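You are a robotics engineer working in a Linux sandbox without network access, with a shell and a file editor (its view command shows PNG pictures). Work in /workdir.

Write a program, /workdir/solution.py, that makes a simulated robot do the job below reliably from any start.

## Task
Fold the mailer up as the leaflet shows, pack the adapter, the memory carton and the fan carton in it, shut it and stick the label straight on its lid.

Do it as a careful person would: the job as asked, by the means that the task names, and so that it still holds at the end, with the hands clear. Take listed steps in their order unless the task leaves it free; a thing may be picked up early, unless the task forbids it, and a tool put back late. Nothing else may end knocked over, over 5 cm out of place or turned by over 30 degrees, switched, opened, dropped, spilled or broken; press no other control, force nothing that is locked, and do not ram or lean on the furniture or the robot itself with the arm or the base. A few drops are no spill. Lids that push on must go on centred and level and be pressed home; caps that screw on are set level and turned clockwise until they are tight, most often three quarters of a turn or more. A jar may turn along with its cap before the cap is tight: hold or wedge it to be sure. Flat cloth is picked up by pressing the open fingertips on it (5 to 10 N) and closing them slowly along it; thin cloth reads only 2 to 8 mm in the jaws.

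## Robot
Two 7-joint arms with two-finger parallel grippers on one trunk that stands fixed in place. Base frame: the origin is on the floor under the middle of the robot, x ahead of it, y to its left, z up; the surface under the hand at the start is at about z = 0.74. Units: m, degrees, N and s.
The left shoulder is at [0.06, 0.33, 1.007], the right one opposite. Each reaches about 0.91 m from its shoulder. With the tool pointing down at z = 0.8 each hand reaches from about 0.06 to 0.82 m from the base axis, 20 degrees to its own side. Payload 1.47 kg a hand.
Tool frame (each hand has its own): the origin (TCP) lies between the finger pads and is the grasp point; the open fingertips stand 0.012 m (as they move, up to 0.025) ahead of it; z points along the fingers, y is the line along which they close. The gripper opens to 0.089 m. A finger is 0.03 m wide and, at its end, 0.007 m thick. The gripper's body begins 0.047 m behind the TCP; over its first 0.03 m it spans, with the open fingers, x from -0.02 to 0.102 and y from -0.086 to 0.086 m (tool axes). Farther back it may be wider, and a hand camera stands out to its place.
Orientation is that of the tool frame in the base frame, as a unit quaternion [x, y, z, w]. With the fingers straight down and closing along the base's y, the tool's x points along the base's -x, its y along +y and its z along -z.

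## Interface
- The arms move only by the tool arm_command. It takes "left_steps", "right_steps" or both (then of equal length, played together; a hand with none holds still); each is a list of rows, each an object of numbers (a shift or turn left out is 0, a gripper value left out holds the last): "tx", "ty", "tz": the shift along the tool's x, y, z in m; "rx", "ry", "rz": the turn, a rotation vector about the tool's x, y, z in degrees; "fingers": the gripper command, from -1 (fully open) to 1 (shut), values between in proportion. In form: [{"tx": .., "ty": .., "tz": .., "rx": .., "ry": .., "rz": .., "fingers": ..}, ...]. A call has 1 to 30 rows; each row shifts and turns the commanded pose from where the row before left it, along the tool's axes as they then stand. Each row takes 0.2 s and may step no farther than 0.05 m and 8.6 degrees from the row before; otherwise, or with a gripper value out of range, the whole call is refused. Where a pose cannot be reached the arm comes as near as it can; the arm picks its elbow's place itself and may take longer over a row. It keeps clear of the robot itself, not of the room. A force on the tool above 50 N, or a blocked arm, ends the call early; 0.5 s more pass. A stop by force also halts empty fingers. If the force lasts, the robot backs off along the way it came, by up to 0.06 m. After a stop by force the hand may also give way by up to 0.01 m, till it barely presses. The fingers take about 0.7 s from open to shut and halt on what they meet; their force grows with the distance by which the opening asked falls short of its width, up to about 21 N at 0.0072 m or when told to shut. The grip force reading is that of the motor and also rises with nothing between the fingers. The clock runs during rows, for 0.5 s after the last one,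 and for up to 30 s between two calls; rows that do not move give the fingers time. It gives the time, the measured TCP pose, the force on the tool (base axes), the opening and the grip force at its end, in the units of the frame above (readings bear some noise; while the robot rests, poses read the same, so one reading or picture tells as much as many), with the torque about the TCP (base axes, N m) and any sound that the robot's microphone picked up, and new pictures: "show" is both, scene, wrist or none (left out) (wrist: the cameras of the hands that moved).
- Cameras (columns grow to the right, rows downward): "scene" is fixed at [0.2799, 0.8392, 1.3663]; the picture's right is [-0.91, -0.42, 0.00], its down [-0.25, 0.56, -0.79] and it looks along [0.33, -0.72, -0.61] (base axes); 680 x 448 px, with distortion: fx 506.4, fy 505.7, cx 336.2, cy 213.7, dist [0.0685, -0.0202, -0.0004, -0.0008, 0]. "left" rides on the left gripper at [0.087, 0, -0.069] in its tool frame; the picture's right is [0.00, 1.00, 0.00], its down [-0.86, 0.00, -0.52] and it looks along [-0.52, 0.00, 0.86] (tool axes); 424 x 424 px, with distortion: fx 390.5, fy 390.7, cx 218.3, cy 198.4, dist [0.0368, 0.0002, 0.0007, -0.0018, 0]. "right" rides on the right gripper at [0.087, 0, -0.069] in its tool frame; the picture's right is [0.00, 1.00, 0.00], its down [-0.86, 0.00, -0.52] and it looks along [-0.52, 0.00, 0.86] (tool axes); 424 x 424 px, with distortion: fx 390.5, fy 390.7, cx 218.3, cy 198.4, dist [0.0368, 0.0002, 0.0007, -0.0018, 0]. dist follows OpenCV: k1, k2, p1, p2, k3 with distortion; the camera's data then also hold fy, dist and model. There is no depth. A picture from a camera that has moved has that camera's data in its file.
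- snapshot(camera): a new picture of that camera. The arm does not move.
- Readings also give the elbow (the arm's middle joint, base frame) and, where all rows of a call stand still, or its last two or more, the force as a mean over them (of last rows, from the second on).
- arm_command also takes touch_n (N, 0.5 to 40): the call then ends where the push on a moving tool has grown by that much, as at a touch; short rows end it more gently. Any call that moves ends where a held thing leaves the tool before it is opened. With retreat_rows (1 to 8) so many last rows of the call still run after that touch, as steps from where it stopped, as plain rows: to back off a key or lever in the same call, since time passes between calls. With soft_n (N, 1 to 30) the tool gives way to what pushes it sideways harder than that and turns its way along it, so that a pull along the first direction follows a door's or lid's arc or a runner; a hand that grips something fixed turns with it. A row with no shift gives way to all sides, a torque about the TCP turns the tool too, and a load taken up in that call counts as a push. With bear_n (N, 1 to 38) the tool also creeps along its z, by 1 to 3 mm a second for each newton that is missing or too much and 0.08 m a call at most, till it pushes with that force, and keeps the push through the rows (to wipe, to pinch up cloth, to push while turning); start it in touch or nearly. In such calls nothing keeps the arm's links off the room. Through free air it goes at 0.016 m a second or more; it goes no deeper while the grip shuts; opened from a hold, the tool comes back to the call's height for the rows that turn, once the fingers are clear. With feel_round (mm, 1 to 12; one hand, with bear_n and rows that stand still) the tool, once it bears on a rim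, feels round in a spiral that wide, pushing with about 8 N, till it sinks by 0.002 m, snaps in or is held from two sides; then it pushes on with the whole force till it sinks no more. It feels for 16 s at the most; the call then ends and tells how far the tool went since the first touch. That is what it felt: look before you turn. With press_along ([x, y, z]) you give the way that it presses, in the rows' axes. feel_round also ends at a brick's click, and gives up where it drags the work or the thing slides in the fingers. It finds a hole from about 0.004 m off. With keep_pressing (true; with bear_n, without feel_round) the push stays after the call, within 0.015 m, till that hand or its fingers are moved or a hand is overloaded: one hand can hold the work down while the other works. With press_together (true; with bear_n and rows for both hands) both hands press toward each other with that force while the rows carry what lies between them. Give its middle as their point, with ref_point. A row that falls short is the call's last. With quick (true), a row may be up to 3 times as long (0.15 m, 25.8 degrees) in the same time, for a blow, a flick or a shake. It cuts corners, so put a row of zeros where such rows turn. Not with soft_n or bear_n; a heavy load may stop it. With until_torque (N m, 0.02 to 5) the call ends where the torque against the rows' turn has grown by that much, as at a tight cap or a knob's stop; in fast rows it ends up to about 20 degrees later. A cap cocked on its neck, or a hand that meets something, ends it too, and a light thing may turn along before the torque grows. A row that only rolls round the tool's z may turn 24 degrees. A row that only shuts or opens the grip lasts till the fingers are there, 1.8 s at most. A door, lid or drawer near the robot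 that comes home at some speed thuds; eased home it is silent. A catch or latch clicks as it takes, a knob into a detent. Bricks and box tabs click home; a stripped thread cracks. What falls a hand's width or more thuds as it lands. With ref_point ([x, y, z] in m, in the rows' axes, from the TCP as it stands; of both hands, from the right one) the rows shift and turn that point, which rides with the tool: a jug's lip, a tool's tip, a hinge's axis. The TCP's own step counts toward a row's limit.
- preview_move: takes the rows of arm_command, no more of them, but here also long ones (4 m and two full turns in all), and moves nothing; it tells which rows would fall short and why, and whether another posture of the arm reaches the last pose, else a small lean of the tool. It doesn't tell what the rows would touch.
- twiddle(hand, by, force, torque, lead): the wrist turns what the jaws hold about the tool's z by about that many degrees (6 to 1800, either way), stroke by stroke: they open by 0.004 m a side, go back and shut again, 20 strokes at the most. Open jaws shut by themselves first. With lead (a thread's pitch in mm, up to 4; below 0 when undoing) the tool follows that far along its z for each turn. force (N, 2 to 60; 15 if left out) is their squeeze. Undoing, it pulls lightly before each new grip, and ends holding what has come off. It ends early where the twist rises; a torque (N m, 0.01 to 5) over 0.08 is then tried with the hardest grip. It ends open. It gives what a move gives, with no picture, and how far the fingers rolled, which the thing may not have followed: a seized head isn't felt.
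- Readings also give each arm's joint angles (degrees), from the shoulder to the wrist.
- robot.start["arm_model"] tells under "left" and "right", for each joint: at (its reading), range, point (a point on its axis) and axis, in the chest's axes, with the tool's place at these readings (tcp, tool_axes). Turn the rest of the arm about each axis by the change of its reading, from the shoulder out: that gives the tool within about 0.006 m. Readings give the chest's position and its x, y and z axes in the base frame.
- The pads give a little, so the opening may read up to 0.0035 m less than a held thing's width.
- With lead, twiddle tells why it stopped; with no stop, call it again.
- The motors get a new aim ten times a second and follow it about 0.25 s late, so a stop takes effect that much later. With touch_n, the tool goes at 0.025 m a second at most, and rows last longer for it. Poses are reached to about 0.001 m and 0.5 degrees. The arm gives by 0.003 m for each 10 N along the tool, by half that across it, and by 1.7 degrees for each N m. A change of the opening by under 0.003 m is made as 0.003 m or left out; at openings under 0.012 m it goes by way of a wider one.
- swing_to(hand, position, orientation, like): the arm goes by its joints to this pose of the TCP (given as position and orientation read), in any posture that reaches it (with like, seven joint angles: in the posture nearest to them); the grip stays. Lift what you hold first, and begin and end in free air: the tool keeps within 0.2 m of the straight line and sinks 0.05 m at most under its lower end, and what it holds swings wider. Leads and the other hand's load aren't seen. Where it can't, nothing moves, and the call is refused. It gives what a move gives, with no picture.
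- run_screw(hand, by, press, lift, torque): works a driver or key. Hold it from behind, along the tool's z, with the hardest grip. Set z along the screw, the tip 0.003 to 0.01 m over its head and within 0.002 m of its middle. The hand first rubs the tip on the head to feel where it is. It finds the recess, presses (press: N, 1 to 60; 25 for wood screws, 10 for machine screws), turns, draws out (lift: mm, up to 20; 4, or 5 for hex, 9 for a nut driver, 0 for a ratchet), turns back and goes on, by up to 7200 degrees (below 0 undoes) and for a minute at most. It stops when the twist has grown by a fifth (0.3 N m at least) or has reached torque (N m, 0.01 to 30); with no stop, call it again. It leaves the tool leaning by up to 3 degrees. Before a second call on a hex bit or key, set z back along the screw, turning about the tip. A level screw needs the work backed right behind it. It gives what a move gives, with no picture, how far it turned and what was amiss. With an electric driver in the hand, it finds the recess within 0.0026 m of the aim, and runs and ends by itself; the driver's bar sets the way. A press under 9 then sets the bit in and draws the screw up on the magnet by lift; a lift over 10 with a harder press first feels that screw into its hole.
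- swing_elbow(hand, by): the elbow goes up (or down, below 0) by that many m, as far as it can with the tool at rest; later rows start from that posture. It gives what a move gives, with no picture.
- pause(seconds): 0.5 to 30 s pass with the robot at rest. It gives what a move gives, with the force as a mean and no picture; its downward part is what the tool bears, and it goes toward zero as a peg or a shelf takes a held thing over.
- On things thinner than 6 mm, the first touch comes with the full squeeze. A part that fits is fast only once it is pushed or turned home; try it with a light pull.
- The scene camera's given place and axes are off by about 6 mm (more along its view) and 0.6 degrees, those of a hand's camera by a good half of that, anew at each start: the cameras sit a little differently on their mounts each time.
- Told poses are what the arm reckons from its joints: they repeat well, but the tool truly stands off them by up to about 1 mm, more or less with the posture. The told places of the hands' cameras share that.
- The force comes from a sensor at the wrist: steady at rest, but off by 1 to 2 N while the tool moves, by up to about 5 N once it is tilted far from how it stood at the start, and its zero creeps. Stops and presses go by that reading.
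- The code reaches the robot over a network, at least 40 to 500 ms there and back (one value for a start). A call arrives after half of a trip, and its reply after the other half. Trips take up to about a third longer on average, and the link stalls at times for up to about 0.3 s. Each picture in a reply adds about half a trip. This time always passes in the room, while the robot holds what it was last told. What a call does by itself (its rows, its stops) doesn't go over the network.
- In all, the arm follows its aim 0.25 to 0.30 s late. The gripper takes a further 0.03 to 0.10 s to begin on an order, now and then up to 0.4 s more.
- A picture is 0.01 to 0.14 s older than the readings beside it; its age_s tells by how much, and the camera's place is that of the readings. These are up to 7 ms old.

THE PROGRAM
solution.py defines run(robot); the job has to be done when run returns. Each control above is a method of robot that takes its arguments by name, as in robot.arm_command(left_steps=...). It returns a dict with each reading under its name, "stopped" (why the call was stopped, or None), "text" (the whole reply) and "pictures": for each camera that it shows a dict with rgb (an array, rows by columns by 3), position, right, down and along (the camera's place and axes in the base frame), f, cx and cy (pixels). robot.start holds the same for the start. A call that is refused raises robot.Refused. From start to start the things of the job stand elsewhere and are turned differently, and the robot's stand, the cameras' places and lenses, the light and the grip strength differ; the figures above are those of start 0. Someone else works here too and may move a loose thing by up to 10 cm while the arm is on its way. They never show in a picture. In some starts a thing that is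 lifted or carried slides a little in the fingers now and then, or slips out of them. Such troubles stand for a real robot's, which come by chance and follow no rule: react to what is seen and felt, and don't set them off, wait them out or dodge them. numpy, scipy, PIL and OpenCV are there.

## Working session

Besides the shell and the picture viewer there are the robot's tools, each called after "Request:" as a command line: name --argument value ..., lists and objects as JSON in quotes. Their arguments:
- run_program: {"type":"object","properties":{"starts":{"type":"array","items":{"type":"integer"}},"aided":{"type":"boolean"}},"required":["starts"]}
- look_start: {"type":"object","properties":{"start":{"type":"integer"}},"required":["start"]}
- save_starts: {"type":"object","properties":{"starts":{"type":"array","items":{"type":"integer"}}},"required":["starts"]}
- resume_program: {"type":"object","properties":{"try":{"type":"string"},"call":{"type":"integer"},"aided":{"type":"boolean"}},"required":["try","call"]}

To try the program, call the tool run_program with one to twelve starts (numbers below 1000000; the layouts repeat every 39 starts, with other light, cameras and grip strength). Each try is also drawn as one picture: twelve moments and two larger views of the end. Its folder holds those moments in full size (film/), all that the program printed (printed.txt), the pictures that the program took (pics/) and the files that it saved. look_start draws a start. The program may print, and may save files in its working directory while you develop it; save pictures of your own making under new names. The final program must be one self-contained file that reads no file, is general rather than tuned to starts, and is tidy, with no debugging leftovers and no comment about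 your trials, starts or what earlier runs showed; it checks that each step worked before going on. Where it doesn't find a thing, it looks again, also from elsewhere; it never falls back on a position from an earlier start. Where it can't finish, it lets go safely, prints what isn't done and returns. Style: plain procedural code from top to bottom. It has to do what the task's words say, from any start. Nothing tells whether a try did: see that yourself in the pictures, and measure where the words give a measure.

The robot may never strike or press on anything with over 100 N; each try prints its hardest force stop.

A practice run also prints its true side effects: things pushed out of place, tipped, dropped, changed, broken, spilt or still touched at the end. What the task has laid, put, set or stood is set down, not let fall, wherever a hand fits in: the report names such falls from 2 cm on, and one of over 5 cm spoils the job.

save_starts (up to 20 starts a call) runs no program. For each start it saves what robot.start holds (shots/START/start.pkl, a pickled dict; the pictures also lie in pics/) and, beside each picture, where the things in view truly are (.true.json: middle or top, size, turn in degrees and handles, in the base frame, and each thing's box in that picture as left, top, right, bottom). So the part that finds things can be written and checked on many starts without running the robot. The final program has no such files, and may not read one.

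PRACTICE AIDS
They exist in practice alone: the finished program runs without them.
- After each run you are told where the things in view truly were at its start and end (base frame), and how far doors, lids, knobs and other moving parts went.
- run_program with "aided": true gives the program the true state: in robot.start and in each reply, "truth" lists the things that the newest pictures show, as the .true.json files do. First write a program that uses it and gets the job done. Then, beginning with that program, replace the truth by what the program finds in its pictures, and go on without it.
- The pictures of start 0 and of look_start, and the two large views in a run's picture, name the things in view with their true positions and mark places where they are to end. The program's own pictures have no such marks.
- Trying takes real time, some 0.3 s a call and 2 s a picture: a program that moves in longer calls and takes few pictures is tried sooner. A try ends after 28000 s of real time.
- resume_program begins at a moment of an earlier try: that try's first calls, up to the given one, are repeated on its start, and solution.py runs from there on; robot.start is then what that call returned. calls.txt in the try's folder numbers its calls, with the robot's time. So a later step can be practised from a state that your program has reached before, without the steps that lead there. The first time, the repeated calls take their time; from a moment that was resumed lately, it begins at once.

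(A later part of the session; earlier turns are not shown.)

```bash
cd /workdir && ls && wc -l src/*.py && cat mk lg && cat src/a_motion.py
```

```text
ed
kin.py
lg
lib0.py
lib1.py
mk
mockall
pics
r1.py
r2.py
r_survey.py
runs
shots
solution.py
src
src_bak3
start0
tools
v
  277 src/a_motion.py
  232 src/b_vision.py
  117 src/b_zlook.py
  290 src/c_fold.py
  142 src/d_pack.py
   63 src/dbg.py
   91 src/e_lid.py
   85 src/f_label.py
   58 src/g_run.py
 1355 total
#!/bin/bash
# usage: ./mk run_file [try call]
cd /workdir; cat src/a_motion.py src/dbg.py $(ls src/[b-y]_*.py) $1 > solution.py
python3 - "$2" "$3" >> solution.py <<'P'
import sys,glob
t,n=sys.argv[1:]
print('RESUME =',(int(n),open(glob.glob(f'runs/{t}*/state{n}.pkl')[0],'rb').read()) if t else None)
P
python3 -c "import ast;ast.parse(open('solution.py').read())"
#!/bin/bash
# usage: ./lg [lines] [pattern of run dirs; default: last run number]
n=$(ls /workdir/runs | tail -1 | cut -c1-3)
for d in /workdir/runs/${2:-$n}*; do echo "--- $(basename $d)"; cat $d/log.txt | grep -E "${3:-.}" | tr -s ' ' | sed 's/\. / /g;s/\.\]/]/g;s/\[ /[/g;s/ \]/]/g;s/-0\b\([^.]\)/0\1/g' | cut -c1-240 | tail -${1:-60}; done
import re
from contextlib import suppress

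import cv2
import numpy as np
from scipy.ndimage import map_coordinates
from scipy.optimize import minimize
from scipy.spatial.transform import Rotation

X, Y, Z = np.eye(3)
HAND = {-1: 'left', 1: 'right'}
TIP = 24.2                                  # shut fingertips ahead of the TCP, mm
OPEN, HIGH_UP = 89, 300
LINKS = np.array([[0, 0, 0], [0, 0, 293], [52.5, 0, 0], [-77.5, 0, 342.5], [0, 0, 0], [-76, 0, 97], [0, 0, 149.8 + TIP]])
LOW = np.radians([-175, -116, -175, -3, -175, -95, -175])
HIGH = np.radians([175, 118, 175, 181, 175, 178, 175])

state = {}


class Trouble(Exception):
    """A step did not work."""


def vec(*a):
    return np.array(a, float)


def unit(v):
    return np.asarray(v, float) / np.linalg.norm(v)


def cos(a):
    return np.cos(np.radians(a))


def sin(a):
    return np.sin(np.radians(a))


def rot(axis, degrees):
    return cv2.Rodrigues(unit(axis) * np.radians(degrees))[0]


def rotvec(R):
    return Rotation.from_matrix(R).as_rotvec()


def ori(z, x):
    """Tool axes with the fingers along z and the camera as near x as can be."""
    z = unit(z)
    x = unit(x - z * np.dot(x, z))
    return np.stack([x, np.cross(z, x), z], 1)


def hinged(pose, point, axis, angle):
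    Q = rot(axis, angle)
    return point + Q @ (pose[0] - point), Q @ pose[1]


def shifted(pose, by):
    return pose[0] + by, pose[1]


def span(a, b, step):
    """Even steps from a (left out) to b."""
    return np.linspace(a, b, max(1, int(np.ceil(abs(b - a) / step))) + 1)[1:]


def shortening(width):
    """How far the fingertips stand behind their shut place at this opening."""
    return 54.26 - np.sqrt(55 ** 2 - (width / 2 - 9) ** 2)


def to_base(t, R):
    origin, axes = state['frame']
    return origin + axes @ t, axes @ R


def to_work(p, R):
    origin, axes = state['frame']
    return (p - origin) @ axes, axes.T @ R


def measured(s):
    R = Rotation.from_quat(state['reply'][HAND[s] + '_orientation']).as_matrix()
    return 1000 * np.array(state['reply'][HAND[s] + '_position']) + TIP * R[:, 2], R


def aim(s):
    return to_work(*state['aim'][s])


def tip(s):
    return to_work(*measured(s))[0]


def force(s):
    return np.array(state['reply'][HAND[s] + '_contact_force']) @ state['frame'][1]


def width(s):
    return 1000 * state['reply'][HAND[s] + '_width']


def joints(s):
    return np.radians(state['reply'][HAND[s] + '_joint angles'])


def forward(s, q):
    """Fingertip place, tool axes, Jacobian and joint places of an arm."""
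    R, p, places, axes = np.eye(3), vec(60, -330 * s, 1007), [], []
    for j in range(7):
        places.append(p)
        c, n = np.cos(q[j]), np.sin(q[j])
        if j % 2:
            axes.append(R[:, 1])
            R = R @ np.array([[c, 0, n], [0, 1, 0], [-n, 0, c]])
        else:
            axes.append(s * R[:, 2])
            R = R @ np.array([[c, -s * n, 0], [s * n, c, 0], [0, 0, 1]])
        p = p + R @ LINKS[j]
    places, axes = np.array(places), np.array(axes)
    return p, R * [-1, -1, 1], np.vstack([np.cross(axes, p - places).T, 300 * axes.T]), places


def inverse(s, p1, R1, q, tries=40):
    for _ in range(tries):
        p, R, J, _ = forward(s, q)
        e = np.r_[p1 - p, 300 * cv2.Rodrigues(R1 @ R.T)[0].ravel()]
        if e @ e < 1:
            return q
        d = J.T @ np.linalg.solve(J @ J.T + (10 + 0.3 * e @ e) * np.eye(6), e)
        q = np.clip(q + d * min(1, 0.4 / abs(d).max()), LOW + 0.05, HIGH - 0.05)
    return None


def between(a, b, k):
    return a[0] + (b[0] - a[0]) * k, a[1] @ cv2.Rodrigues(rotvec(a[1].T @ b[1]) * k)[0]


def steps_needed(a, b, step, turn):
    angle = np.degrees(np.linalg.norm(rotvec(a[1].T @ b[1])))
    return max(1, int(np.ceil(max(np.linalg.norm(b[0] - a[0]) / step, angle / turn) - 1e-6)))


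def awkwardness(s, q):
    """Grows near joint limits, with a low elbow, a stretched or folded arm and a flipped wrist."""
    places = forward(s, q)[3]
    near = np.maximum(0, 0.6 - np.minimum(q - LOW, HIGH - q)) / 0.3
    return (near @ near + (max(0, 0.95 - q[3]) / 0.2) ** 2 + (1300 - places[3][2]) / 60
            + 2 * (q[5] < 0) + (max(0, 0.45 - abs(q[5])) / 0.2) ** 2 + abs(q[2]) / 3 + max(0, 900 - places[5][2]) / 40)


def posture_for(s, way):
    """The joint angles at the first pose from which the arm follows the whole way best."""
    way = [to_base(*w[:2]) for w in way]
    dense = [between(a, b, k) for a, b in zip(way, way[1:]) for k in span(0, 1, 1 / steps_needed(a, b, 30, 6))]
    bearing = s * np.degrees(np.arctan2(way[0][0][1] + 330 * s, way[0][0][0] - 60))
    best = (np.inf, None)
    for swivel, wrist, pitch in ((0, 0, 70), (-35, 0, 70), (35, 0, 70), (0, 70, 50), (0, -70, 50), (0, 120, -40), (0, -120, -40)):
        for roll in (-90, 90):
            q = first = inverse(s, *way[0], np.radians([bearing - swivel, 15, swivel, 110, wrist, pitch, roll]))
            worst = np.inf if q is None else awkwardness(s, q)
            for pose in dense:
                if worst >= best[0]:
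                    break
                q = inverse(s, *pose, q, 12)
                worst = np.inf if q is None else max(worst, awkwardness(s, q))
            if worst < best[0]:
                best = (worst, first)
    return best


def row(a, b):
    shift = a[1].T @ (b[0] - a[0] - TIP * (b[1][:, 2] - a[1][:, 2])) / 1000
    out = dict(zip(('tx', 'ty', 'tz', 'rx', 'ry', 'rz'), map(float, np.r_[shift, np.degrees(rotvec(a[1].T @ b[1]))])))
    if len(b) > 2 and b[2] is not None:
        out['fingers'] = float(np.clip(1 - b[2] / 44.45, -1, 1))
    return out


def path(s, way, step=35, turn=7, laden=False, **options):
    """Takes a hand along a way, a list of (tip, axes[, opening]) in the work frame. Returns whether a touch ended it."""
    poses = [state['aim'][s]]
    for pose in way:
        ends = poses[-1], to_base(*pose[:2])
        poses += [(*between(*ends, k), *pose[2:]) for k in span(0, 1, 1 / steps_needed(*ends, step, turn))]
    poses = poses[1:]
    while poses:
        rows = [row(a, b) for a, b in zip([state['aim'][s]] + poses, poses[:30])]
        reply = state['reply'] = state['robot'].arm_command(**{HAND[s] + '_steps': rows}, **options)
        stopped, short = reply['stopped'], 'short' in reply['text']
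        state['aim'][s] = measured(s) if stopped or short else poses[len(rows) - 1][:2]
        trace([s])  #D
        if short:
            raise Trouble('an arm fell short of its aim')
        if stopped and 'left the tool' in stopped:
            if laden:
                raise Trouble('a thing slipped out of the fingers')
            rest = poses[int((re.findall(r'row (\d+)', stopped) or [len(rows)])[0]) - 1:]
            return path(s, [(*to_work(*pose[:2]), *pose[2:]) for pose in rest], step, turn, **options)
        if stopped:
            if 'as much as was asked' not in stopped:
                raise Trouble('a hand met something')
            return True
        poses = poses[30:]
    return False


def go(s, t, R=None, opening=None, **options):
    return path(s, [(t, aim(s)[1] if R is None else R, opening)], **options)


def grip(s, opening):
    state['reply'] = state['robot'].arm_command(**{HAND[s] + '_steps': [{'fingers': float(np.clip(1 - opening / 44.45, -1, 1))}]})
    trace([s])  #D
    return width(s)


def pause(seconds):
    state['reply'] = state['robot'].pause(seconds=seconds)


def hover(s):
    return vec(230 * s, -40, HIGH_UP)


def above(t):
    return vec(t[0], t[1], max(t[2], HIGH_UP))


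def park(s):
    go(s, aim(s)[0] * [1, 1, 0] + max(aim(s)[0][2], 200) * Z, step=45)
    go(s, hover(s), opening=OPEN, step=45)


def easiest(choices, way_of):
    """The choice, a hand and further arguments of way_of, whose way that arm follows best."""
    return min(choices, key=lambda choice: posture_for(choice[0], sum(way_of(*choice), []))[0])


def enter(s, way, opening, via=None):
    """Brings a raised hand to the start of a way, in a posture that suits all of it."""
    via = (hover(s) if via is None else via, way[0][1])
    cost, q = posture_for(s, [via] + way)
    if q is None:
        raise Trouble('a place is out of reach')
    if cost > 6: log('enter', s, 'cost %.1f' % cost, np.degrees(q).round())  #D
    p, R = to_base(*via)
    state['reply'] = state['robot'].swing_to(hand=HAND[s], position=((p - TIP * R[:, 2]) / 1000).tolist(),
                                             orientation=Rotation.from_matrix(R).as_quat().tolist(), like=np.degrees(q).tolist())
    state['aim'][s] = measured(s) if state['reply']['stopped'] else (p, R)
    trace([s])  #D
    go(s, *way[0][:2], opening, step=45)


def press(s, t, push, level=False):
    """Presses down at t and keeps pressing; with level, the hand rolls till both fingers bear."""
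    go(s, t + 8 * Z)
    if not go(s, t - 15 * Z, touch_n=4):
        raise Trouble('the fingers felt no card')
    twist = 0
    for _ in range(4 if level else 1):
        state['reply'] = state['robot'].arm_command(**{HAND[s] + '_steps': [{'rx': 2 * twist}] + [{}] * 5}, bear_n=push,
                                                    keep_pressing=True, press_along=(-Z @ aim(s)[1]).tolist())
        state['aim'][s] = measured(s)
        if state['reply']['stopped']:
            raise Trouble('the card gave way under the fingers')
        twist = float(state['reply'][HAND[s] + '_torque'] @ state['aim'][s][1][:, 0])


def withdraw(s, distance=70):
    t, R = aim(s)
    go(s, t - distance * R[:, 2])
    state['aim'][s] = measured(s)
```

```bash
cd /workdir && cat src/dbg.py src/b_zlook.py src/g_run.py
```

```text
import pickle, time, traceback
np.set_printoptions(precision=1, suppress=True, linewidth=200)
DBG={'n':0,'v':0,'T':{},'k':0,'F':12}
def log(*a):
    with open('log.txt','a') as f: print(*a,file=f)
def trace(ways):
    r=state['reply']
    for s in ways:
        e=tip(s)-aim(s)[0];f=force(s)
        import sys;who=[sys._getframe(i).f_code.co_name for i in (2,3)]
        if DBG['v'] or (abs(f).max()>DBG['F'] or abs(e).max()>7) and not('withdraw' in who or who[0]=='overbend_back' and abs(f).max()<42) or r.get('heard'):
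            log(' c%d'%state['robot'].n,HAND[s][0],tip(s).round(),*(('e',e.round()) if abs(e).max()>1.5 else ()),'F',f.round(),'w%.1f'%width(s),r.get('heard') or '')
    if 'short' in r['text']: log('   SHORT',[l for l in r['text'].split('\n') if 'short' in l],[np.degrees(joints(s)).round() for s in ways])
def short(n):
    if isinstance(n,tuple): n=HAND[n[1]]+' '+{'outer':'outer wall','top':'wall top','inner':'inner wall','wing':'lid wing'}.get(n[0],n[0])
    n={'front':'front wall','back':'back wall','flap':'tuck flap'}.get(n,n)
    return ''.join(w[0] for w in n.split()).upper()
def true_angles(T): return {short(n[7:]):t['now'] for n,t in T.items() if 'now' in t}
def truth(tag='',save=True,cams=('scene','left','right')):
    if not DBG['aided']: return {}
    DBG['T']={};ims=[]
    for cam in cams:
        r=state['robot'].snapshot(camera=cam)
        ims.append(cv2.resize(r['pictures'][cam]['rgb'][...,::-1],(644 if cam=='scene' else 424,424)))
    if save:
        DBG['n']+=1;cv2.imwrite(f"s{DBG['n']:02d}_{tag}.png",np.hstack(ims))
    T=DBG['T'];m=T.get('mailer')
    log('  #',DBG['n'],tag,' '.join('%s=%.0f'%kv for kv in sorted(true_angles(T).items()) if abs(kv[1]-DBG.get('A',{}).get(kv[0],0))>=1.5),*((to_work(1000*np.array(m['centre']),np.eye(3))[0].round(),'%.0f'%(m['yaw']-yaw_of(state['frame'][1])),m['tilt']) if m else ()))
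    return T
def slim(p): return {k:(cv2.imencode('.png',v)[1] if k=='rgb' else np.packbits(v>0) if k=='clear' else v) for k,v in p.items() if k not in('light','warm','red')}
def keep(kind,pics,**more):
    DBG['k']+=1;pickle.dump(dict(pics=[slim(p) for p in pics],T=DBG['T'],state={k:v for k,v in state.items() if k not in('robot','reply')},**more),open('%s%02d.pkl'%(kind,DBG['k']),'wb'))
def report(pics,pose,angles,share,free):
    keep('m',pics,free=free);T=DBG['T'];m=T.get('mailer');A=true_angles(T);mine={short(k):v for k,v in angles.items()};F=[short(k) for k in free] if not isinstance(free,str) else []
    o=['%s=%.0f/%s'%(k,mine.get(k,0),'%.0f'%A[k] if k in A else '') for k in sorted({*A,*F}) if k in F or abs(A[k]-mine.get(k,0))>5];DBG['A']=A
    e=((pose[0]-1000*np.array(m['centre']))@pose[1])[:2] if m else np.zeros(2);m=m if m and (abs(e).max()>2 or abs(yaw_of(pose[1])-m['yaw'])>1) else None
    log('c%d box'%state['robot'].n,pose[0][:2].round(),'%.1f sh%.2f'%(yaw_of(pose[1]),share),*(('err',((pose[0]-1000*np.array(m['centre']))@pose[1])[:2],'%.1f'%(yaw_of(pose[1])-m['yaw'])) if m else ()),*o,free if isinstance(free,str) else '')
def report_thing(name,score,pose,pic,always=0):
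    m=DBG['T'].get(name);e=pose[0]-1000*np.r_[m['centre'][:2],m['foot_top_z'][1]] if m else np.zeros(3);a=(yaw_of(pose[1])-m['yaw']+45)%90-45 if m else 0
    if score<0.85 or abs(e).max()>2.5 or abs(a)>1.5 or always: keep('t',[pic],name=name);log('c%d'%state['robot'].n,name,'%.2f'%score,to_work(*pose)[0].round(),round(yaw_of(to_work(*pose)[1])),'err',e,'%.1f'%a)
class Count:
    def __init__(me,r): me.r=r;me.n=0;me.start=r.start;me.Refused=r.Refused
    def __getattr__(me,k):
        def f(**kw):
            me.n+=1;out=getattr(me.r,k)(**kw)
            st=out.get('stopped')
            if st and (DBG['v'] or 'changed by as much' not in st and ('left the tool' not in st or DBG.get('laden'))): log('   STOP c%d'%me.n,st[:230])
            if k=='snapshot': DBG['T']={**DBG['T'],**{t['name']:t for t in out.get('truth',[])}}
            elif k=='arm_command' and min(state['aim'][s][0][2] for s in HAND if HAND[s]+'_steps' in kw)<880: DBG['T']={}
            return out
        return f
def trouble_seen():
    import sys;e=sys.exc_info()[1]
    log('TROUBLE c%d'%state['robot'].n,str(e)[:200],*[f.name for f in traceback.extract_tb(e.__traceback__)[1:]],*DBG.pop('cf',()));truth('trouble')
def mark(name):
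    if name!='find_thing': log('==',name,'c%d'%state['robot'].n,*DBG.pop('cf',()))
    pickle.dump({k:v for k,v in state.items() if k not in('robot','reply')},open('state%d.pkl'%state['robot'].n,'wb'))
def init(robot):
    state.update(robot=Count(robot),reply=robot.start,frame=BENCH,things={},lifted=set(),packed=[]);DBG['t0']=time.time()
    state['aim']={s:measured(s) for s in HAND};DBG['aided']='truth' in robot.start
    if RESUME: state['robot'].n=RESUME[0];state.update(pickle.loads(RESUME[1]))


def gaze(eye, target, top):
    """Hand pose that puts its camera at eye, looking at target, with the picture's top toward top."""
    R = ori(target - eye, top) @ rot(Y, 31.2)
    return eye - R @ EYE, R


def radial(s, t):
    """Level direction from the shoulder to t."""
    return unit((t - to_work(vec(60, -330 * s, 1007), np.eye(3))[0]) * [1, 1, 0])


def picture(s):
    pic = state['robot'].snapshot(camera=HAND[s])['pictures'][HAND[s]]
    return develop(s, pic, hand_parts(measured(s), width(s))[2:] + hand_parts(measured(-s), width(-s)))


def look(s, eyes, target, turns=(0, -70, 70)):
    """Takes a picture of the target from each of these places."""
    def way_of(s, turn):
        return [[gaze(eye, target, rot(Z, turn) @ radial(s, eyes[0])) for eye in eyes]]

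    way, pics = way_of(*easiest([(s, turn) for turn in turns], way_of))[0], []
    enter(s, way, OPEN, above(way[0][0]))
    for pose in way:
        go(s, *pose)
        pics.append(picture(s))
    if aim(s)[0][2] < HIGH_UP:
        go(s, above(aim(s)[0]), step=45)
    return pics


def survey():
    """Finds the flat blank and the bench's edge, and learns how the hand cameras sit on their mounts."""
    def look_aside(s):
        return look(s, [vec(520, -470 * s, 520)], vec(620, -410 * s, 0), [0])

    state.update(frame=BENCH, mount={s: np.zeros(6) for s in HAND}, angles={})
    pics = look_aside(-1) + look_aside(1)
    for s in HAND:
        pics += look(s, [vec(500, -150 * s, 520)], vec(560, -110 * s, 0), [0])
    state['grey'] = {s: np.percentile(np.concatenate([pic['warm'][pic['clear'] > 0] for pic in pics if pic['hand'] == s]), 20)
                     for s in HAND}
    pose = search_mailer(pics, {}, pose_at(520, 0, -90), (220, 440), 64, 20)
    middle = to_work(*pose)[0]
    for s in HAND:
        look_aside(-s)
        for turn in (-75, 75):
            pics += look(s, [middle - 60 * radial(s, middle) + 380 * Z], middle - 10 * X, [turn])
    pose, _, share = fit_mailer(pics, {}, pose, calibrate=True)
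    state['edge'], score = find_edge(pics)
    report(pics, pose, {}, share, 'edge %.0f %.0f %.1f' % (state['edge'][0][:2] @ state['edge'][1][:2, 1], yaw_of(state['edge'][1]) + 90, score))  #D
    if share < 0.7 or score < 2:
        raise Trouble('the flat mailer was not found')
    state['frame'] = pose
    park(1)


def locate(*free):
    """Finds the mailer anew from both sides, with the angles of these creases."""
    pose, angles = state['frame'], state['angles']
    for eye in (vec(290, -10, 430), vec(210, -90, 520)):
        pics = [look(s, [eye * [s, 1, 1]], vec(0, 25, 55), [0])[0] for s in HAND]
        found = fit_mailer(pics, angles, pose, free)
        if found[2] < 0.7:
            found = max(found, fit_mailer(pics, angles, search_mailer(pics, angles, pose, (130, 130), 48, 10), free), key=lambda fit: fit[2])
        report(pics, *found, free)  #D
        if found[2] > 0.55:
            state['frame'], state['angles'] = found[:2]
            return
    raise Trouble('the mailer was not found')


def check_creases(least):
    """Finds the mailer anew and checks that these creases stand at these angles or more."""
    locate(*least)
    if any(state['angles'][name] < angle for name, angle in least.items()):
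        raise Trouble('the card has sprung back')


def confirm(s, **angles):
    """Checks through the camera of this idle hand that the mailer is where it should be."""
    pose, _, share = fit_mailer([picture(s)], {**state['angles'], **angles}, state['frame'])
    t, R = to_work(*pose)
    DBG.setdefault('cf', []).append('%.1f/%.1f/%.0f' % (np.linalg.norm(t), yaw_of(R), 100 * share))  #D
    if share < 0.45 or np.linalg.norm(t) > 7 or abs(yaw_of(R)) > 3.5:
        raise Trouble('the mailer has moved')


def unclaimed(pic, name):
    """Blanks the things other than this one out of a picture."""
    others = [placed(pose, at_heights(rectangle(-30, 30, -15, 15), 0)) for other, pose in state['things'].items() if other != name]
    return {**pic, 'clear': pic['clear'] * (1 - silhouette(pic, others))}


def find_thing(name):
    """Looks for a thing where it was last seen, then round about, and measures its pose from close by."""
    s, top = (1, 75) if name == 'label' else (-1, 6 + ITEMS[name][2])
    last = state['things'].pop(name, None)
    middle = state['frame'][0] + top * Z
    spots = [middle + [x, -s * y, 0] for x, y in ((110, 310), (260, 290), (-30, 340), (130, 470), (60, 170))]
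    for spot in ([last[0]] if last else []) + spots:
        def eye(share, x, z):
            return to_work(spot + share * (vec(500, -300 * s, spot[2]) - spot) + [x * np.sign(560 - spot[0]), 0, z], np.eye(3))[0]

        pic, = look(s, [eye(0.4, 0, 450)], eye(0, 0, 0))
        score, pose = search_thing(name, unclaimed(pic, name), spot, 240)
        if score > 0.55:
            spot = pose[0]
            pics = look(s, [eye(0.25, 130, 250), eye(0.25, 0, 260)], eye(0, 0, 0))
            score, pose = fit_thing(name, pics, search_thing(name, pics[1], spot, 20)[1])
        report_thing(name, score, pose, pic)  #D
        if score > 0.7 and -12 < pose[0][2] - middle[2] < 6:
            state['things'][name] = pose
            return pose
    raise Trouble(f'the {name} was not found')


def free_hands():
    """Sets down what is held, lets go and raises both hands."""
    for s in sorted(HAND, key=lambda s: -tip(s)[2]):
        state['aim'][s] = measured(s)
        with suppress(Trouble, state['robot'].Refused):
            if tip(s)[2] < 250:
                if state['reply'][HAND[s] + '_grasp_force'] > 5 and 36 < width(s) < 58:
                    go(s, vec(*tip(s)[:2], 5), touch_n=5)
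                grip(s, width(s) + 10)
                withdraw(s)
                go(s, above(aim(s)[0]))


def attempt(step, *arguments):
    """Does a step. After trouble it frees the hands, looks for the mailer again and tries anew."""
    for left in reversed(range(TRIES)):
        try:
            if left < TRIES - 1 and step is not survey:
                locate()
            return step(*arguments)
        except (Trouble, state['robot'].Refused):
            trouble_seen()  #D
            free_hands()
            if not left:
                raise


TRIES = 4
STEPS = [
    ('find the flat mailer', survey),
    *((f'find the {name}', find_thing, name) for name in (*ITEMS, 'label')),
    ('crease the front and back walls', crease_walls),
    ('stand the back wall up', overbend_back),
    *((f'fold the {HAND[s]} side', fold_side, s) for s in HAND),
    *((f'pack the {nth} item', pack_next) for nth in ('first', 'second', 'third')),
    *((f"bend the lid's {HAND[s]} side", bend_lid, s) for s in HAND),
    ('shut the lid', shut_lid),
    ('stick the label on', stick_label),
]


def run(robot):
    state.clear()
    state.update(robot=robot, reply=robot.start, frame=BENCH, things={}, lifted=set(), packed=[])
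    state['aim'] = {s: measured(s) for s in HAND}
    init(robot)  #D
    for done, (_, *step) in enumerate(STEPS):
        if done < state.get('step', 0): continue  #D
        try:
            attempt(*step)
            state['step'] = done + 1; mark(step[0].__name__)  #D
        except (Trouble, robot.Refused) as trouble:
            log('GAVE UP')  #D
            print(f'Stopped: {trouble}. Not done: ' + '; '.join(what for what, *_ in STEPS[done:]) + '.')
            return
    print('The mailer is folded, packed, shut and labelled.')
```

```bash
cd /workdir && cat src/c_fold.py
```

```text
FRONT, BACK = vec(0, -59, 1.5), vec(0, 59, 1.5)
FEEDER, TRAY = rectangle(-59, 59, -46, 96), rectangle(-56, 56, -48, 48)

# The room that card and hands need at each stage, as boxes: left, right, front, back and height above the bench.
ROOM_FLAT = [(-235, 235, -60, 60, 0), (-150, 150, -120, 230, 0), (-80, 80, 0, 295, 0)]
ROOM_LEFT = [(-235, 230, -60, 60, 0), (-165, 150, -90, 125, 0), (0, 240, -75, 100, 35), (-140, 140, 0, 210, 60)]
ROOM_RIGHT = [(-110, 245, -60, 60, 0), (0, 285, -110, 155, 35), (0, 200, 0, 195, 50), (0, 370, -95, 5, 45)]
ROOM_SWEEP = [(0, 200, 180, 280, 50)]
ROOM_BOX = [(-130, 150, -100, 90, 0)]


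def fore(angle):
    """Direction of a panel that is hinged at its back and raised by this angle."""
    return vec(0, -cos(angle), sin(angle))


def aft(angle):
    """Direction of a panel that is hinged at its front and raised by this angle."""
    return vec(0, cos(angle), sin(angle))


def crowding(poses, room):
    """For each pose of the mailer, a cost that grows as the tray or the feeder comes into this room round it."""
    feet = np.vstack([placed(pose, at_heights(along_outline(FEEDER if name == 'label' else TRAY, 25), 0))
                      for name, pose in state['things'].items() if name not in state['packed']])
    room, costs = np.array(room), []
    low_enough = room[:, 4] < feet[:, 2:] - BENCH[0][2]
    for origin, axes in poses:
        points = ((feet - origin) @ axes)[:, None, :2]
        overlap = np.minimum(points - room[:, [0, 2]], room[:, [1, 3]] - points).min(2)[low_enough].max()
        costs.append(max(0, (overlap + 20) / 5) ** 2)
    return costs


def choose_station(depths, best, room):
    """A pose for the mailer near the best place and at one of these depths from the edge, with this room clear round it."""
    poses = [(placed(state['edge'], vec(x, depth + abs(turn) * (depth > 85), 0)), state['edge'][1] @ rot(Z, turn))
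             for x in range(-400, 400, 10) for depth in depths for turn in range(-21, 22, 3)]
    off = (np.array([(*origin[:2], yaw_of(axes)) for origin, axes in poses]) - (*best, -90)) / (50, 130, 7)
    return poses[np.argmin(crowding(poses, room) + (off ** 2).sum(1))]


def pin(s, t, R, opening, push):
    """Holds the mailer down at t with the fingertips."""
    t = t + R[:, 2] * shortening(opening)
    enter(s, [(t - 70 * R[:, 2], R), (t, R)], opening)
    confirm(-s)
    press(s, t, push, opening > 50)


def drag_blank():
    """Slides the flat blank under two fingertips to the bench's edge."""
    goal = choose_station(range(55, 74, 6), (430, 0), ROOM_FLAT)
    for _ in range(6):
        locate()
        t, R = to_work(*goal)
        if abs(t[0]) < 15 and -14 < t[1] < 6 and abs(yaw_of(R)) < 5:
            return
        s = 1 if state['frame'][0][1] < 0 else -1
        pin(s, vec(0, 20, 3), ori(-Z, Y), 86, 10)
        held, turn = aim(s), 1.1 * yaw_of(R) + np.clip(yaw_of(R), -2, 2)
        halfway = t / 2 + np.clip(6 * abs(turn) - np.linalg.norm(t), 0, 50) * Y  # the blank turns only while it slides
        moves = [(halfway, rot(Z, turn / 2)), (t + 8 * unit(t - halfway), rot(Z, turn))]
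        path(s, [(placed(move, held[0]), move[1] @ held[1]) for move in moves], step=10, turn=2.5, bear_n=10)
        state['aim'][s], state['frame'] = measured(s), goal
        withdraw(s)
        park(s)
    raise Trouble('the blank does not slide to the edge')


def pinch(s):
    if not 1.5 < grip(s, 0) < 6:
        raise Trouble('the fingers missed the card')


def crease_way(s, goal):
    side = vec(45 * s, 0, 0)

    def tool(angle):
        return ori(-fore(angle) - 0.3 * s * X, -s * X)

    def under(angle):
        edge = side + BACK + 180.5 * fore(angle)
        return edge - fore(55) * (12 + angle / 3 + shortening(50)) + 25 * fore(145), tool(55)

    def pinched(base, wall):
        return side + BACK + 118 * fore(base) + 30 * fore(wall), tool(wall)

    lift = [shifted(under(-0.5), by) for by in ([0, -20, 120], [0, -20, 0], 0)] + [under(a) for a in span(0, 46, 3)] + [pinched(55, 55)]
    over = [pinched(a, a) for a in span(55, 95, 5)]
    down = [pinched(a, max(a, 70)) for a in span(95, 0, 5)]
    fold = down + [pinched(0, a) for a in np.r_[span(70, 130, 5), span(130, 69, 7)]]
    return lift, over, fold, [to_work(placed(goal, fold[-1][0]), goal[1] @ fold[-1][1])]


def crease_walls():
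    """Lifts the base by the overhanging front wall to crease the back wall, then folds the front wall."""
    drag_blank()
    goal = choose_station(range(90, 150, 10), (490, 0), ROOM_LEFT)
    s, _ = easiest([(s, goal) for s in HAND], crease_way)
    lift, over, fold, inward = crease_way(s, goal)
    pin(-s, vec(-20 * s, 90, 8), ori(vec(0.75 * s, -0.27, -1), Y), 0, 25)
    enter(s, lift + over + fold + inward, 50)
    path(s, lift, step=20)
    pinch(s)
    path(s, over)
    withdraw(-s)
    park(-s)
    path(s, fold)
    carry(s, goal)
    grip(s, 40)
    withdraw(s)
    park(s)
    state['angles'].update(front=66, back=36)
    check_creases({'front': 45, 'back': 20})


def pressing_back(s, angle, r=54):
    R = leaning(s, np.interp(r, [54, 180], [12, 45]), np.interp(r, [54, 180], [0, 20]) - np.interp(angle, [125, 150], [0, 22]), Y)
    return 30 * s * X + BACK + r * aft(angle) + 1.5 * aft(angle - 90) + 16 * R[:, 0], R


def overbend_way(s, rest):
    def lifting(angle):
        return 60 * s * X + BACK + 206 * aft(angle), leaning(s, 50, 35, aft(35))

    sweep = [shifted(lifting(rest - 18), by) for by in ([90 * s, 0, 130], [50 * s, 0, 25], 0)] + [lifting(a) for a in span(rest - 18, 116, 4)]
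    return sweep, [pressing_back(s, 124, r) for r in span(190, 54, 10)]


def overbend_back():
    """Sweeps the lid forward from behind, then presses the back wall well over, so that it stays upright."""
    rest = state['angles']['back']
    s = min(HAND, key=lambda s: posture_for(s, sum(overbend_way(s, rest), []))[0] + (s > 0) * crowding([state['frame']], ROOM_SWEEP)[0])
    sweep, slide = overbend_way(s, rest)
    pin(-s, vec(-205 * s, 10, 3), ori(-Z, -s * X), 70, 14)
    enter(s, sweep + slide + [pressing_back(s, 170)], 0)
    path(s, sweep)
    path(s, slide)
    for deep in (166, 171, 175):
        path(s, [pressing_back(s, a) for a in (135, 150, deep)], step=6)
        pause(2)
    path(s, [pressing_back(s, a) for a in (150, 135, 120)] + [(vec(60 * s, 85, 75), leaning(s, 40, 0, Y))], step=12)
    go(s, vec(220 * s, 100, 200))
    park(s)
    withdraw(-s)
    park(-s)
    state['angles'].update({'front': 60, 'back': 88, ('back ear', -1): -34, ('back ear', 1): -34})
    check_creases({'front': 35, 'back': 88, ('back ear', -1): -70, ('back ear', 1): -70})


def leaning(s, out, near, camera):
    """Tool axes with the wrist tipped out to its own side and toward the robot by these angles."""
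    return ori(rot(X, near) @ vec(-s * sin(out), 0, -cos(out)), camera)


def standoff(n, R):
    """How far from the middle of a panel with normal n the shut fingertips stand when they touch it."""
    a, b, c = n @ R
    return 1.5 + 16 * abs(a) + max(6.5 * abs(b), 12.5 * abs(b) + 10 * c)


def hold_front(s, rest, low=33):
    """Pinches the front wall and stands it upright."""
    def at(angle):
        return vec(43 * s, 0, 0) + FRONT + low * fore(angle), ori(-fore(angle) - 0.55 * s * X, s * X)

    t, R = at(rest)
    way = [(t - 70 * R[:, 2], R), (t, R)]
    enter(s, way + [at(90)], 36)
    confirm(-s)
    path(s, way)
    pinch(s)
    path(s, [at(a) for a in span(rest, 90, 4)])


def let_go(s):
    grip(s, 30)
    withdraw(s)
    park(s)


def ear_way(s, end, top=160):
    """Poses that turn an ear in till it is nearly flat to its wall, and poses that let it spring back; end is 1 at the back."""
    def at(angle):
        out = np.interp(angle, [60, 160], [30, 15]) if end > 0 else 20
        near = np.interp(angle, [5, 45, 70], [0, 20, 30]) if end > 0 else 0
        R = leaning(s, out, near, s * X)
        along, n = vec(s * cos(angle), -end * sin(angle), 0), vec(s * sin(angle), end * cos(angle), 0)
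        return vec(90 * s, 60 * end, 21) + np.interp(angle, [0, 60], [46, 36]) * along + standoff(n, R) * n, R

    t, R = at(0)
    t = t + (55 if end > 0 else 14) * end * Y
    sweep = [(t + [30 * s, 0, 170], R), (t, R)] + [at(a) for a in np.r_[0, span(0, top, 6)]]
    return sweep, [at(a) for a in span(top, 70, 10)] + [shifted(at(70), [20 * s, -20 * (end > 0), 110])]


def fold_ears(s):
    """Turns both ears of a side in. On the first side it then pushes the back wall upright again by its lid."""
    R = leaning(s, 25, 10, s * X)
    behind = [(vec(s * x, y, z), R) for x, y, z in ((180, 0, 130), (180, 135, 130), (120, 135, 125), (120, 90, 125)) if s < 0]
    enter(s, sum(ear_way(s, 1) + ear_way(s, -1), []) + behind, 0)
    for end in (1, -1):
        sweep, back = ear_way(s, end)
        path(s, sweep[:2])
        path(s, sweep[2:])
        pause(3)
        path(s, back[:-1])
        path(s, back[-1:])
    if behind:
        path(s, behind)
        go(s, vec(120 * s, 76, 125), step=3)
        go(s, vec(120 * s, 100, 125), step=8)
        go(s, vec(180 * s, 100, 200))
    park(s)


def carry(s, goal):
    """Slides the mailer, which this hand holds, to a new place."""
    t, R = aim(s)
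    go(s, t + 2 * Z)
    state['frame'] = goal
    path(s, [(t + 2 * Z, R), (t, R)], step=12, turn=3)


def roll_side(s, pivot):
    """Raises a side wall, rolls the inner wall over the ears and squeezes it home. The other hand holds the mailer."""
    def flat(x, z):
        return vec(s * x, 0, z)

    def turned(angle):
        return flat(cos(angle), sin(angle))

    hinge, row_y, tipped = flat(93.2, 1.5), -20 * Y, 12.5

    def raising(angle):
        R, n = leaning(s, np.interp(angle, [50, 90], [48, 35]), 22, Y), turned(max(angle, 40) - 90)
        return row_y + hinge + 137 * turned(angle) - 24 * turned(max(angle, 40)) + standoff(n, R) * n, R

    def rolling(angle):
        R, n = leaning(s, np.interp(angle, [0, 60], [35, 0]), 22, Y), turned(angle)
        point = row_y + flat(93.2, 64.6) + 6.8 * turned(90 + angle / 2) + np.interp(angle, [85, 155], [41, 55]) * turned(90 + angle)
        if angle <= 50:
            return point + standoff(n, R) * n, R, 0
        leading = point + (1.5 + 16 * abs(n @ R[:, 0]) + 3.25 * abs(n[0])) * n
        opening = (91.5 + np.interp(angle, [90, 130], [14, 0]) - s * leading[0]) * min(1, (angle - 50) / 30)
        leading[2] = max(leading[2], 19)
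        return leading + flat(opening / 2 + 3.25, 0) + shortening(opening) * R[:, 2], R, opening

    far = flat(-pivot, 0)
    held = aim(-s)
    tip_up = rot(Y, -s * tipped)
    first = 13 + pivot / 8
    start, R = raising(first)
    lead_in = [(start + flat(35, 130), R), (start + flat(35, 6), R), (start + flat(15, 0), R), (start, R)]
    up = [raising(a) for a in span(first, 90, 4)]
    over = [rolling(a) for a in span(0, 180, 5)]
    enter(s, lead_in + up + over, 0)
    go(-s, far + tip_up @ (held[0] - far), tip_up @ held[1], turn=3)
    path(s, lead_in[1:], step=20)
    go(-s, *held, turn=3)
    path(s, up)
    path(s, over, step=5)
    for _ in range(5):
        if grip(s, 0) < 11:
            break
        grip(s, 22)
    else:
        raise Trouble('the tabs do not go into their slots')
    grip(s, 30)
    go(s, row_y + flat(88, 88))
    grip(s, 0)
    go(s, row_y + flat(88, 60), touch_n=14)
    park(s)


def fold_side(s):
    """Folds the ears of one side in and locks the side wall over them, while the other hand holds the front wall."""
    hold_front(-s, state['angles']['front'])
    carry(-s, choose_station(range(90, 200, 10), (490, -50 * s), ROOM_LEFT if s < 0 else ROOM_RIGHT))
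    confirm(s, front=90)
    fold_ears(s)
    roll_side(s, 160 if s < 0 else 95)
    if s > 0:
        carry(-s, choose_station(range(90, 200, 10), (500, 20), ROOM_BOX))
    let_go(-s)
    state['angles'].update({name: 90 for name in PANELS if name in ('front', 'back') or name[1] == s and name[0] != 'wing'})
    check_creases({('outer', s): 78, 'lid': -20})
```

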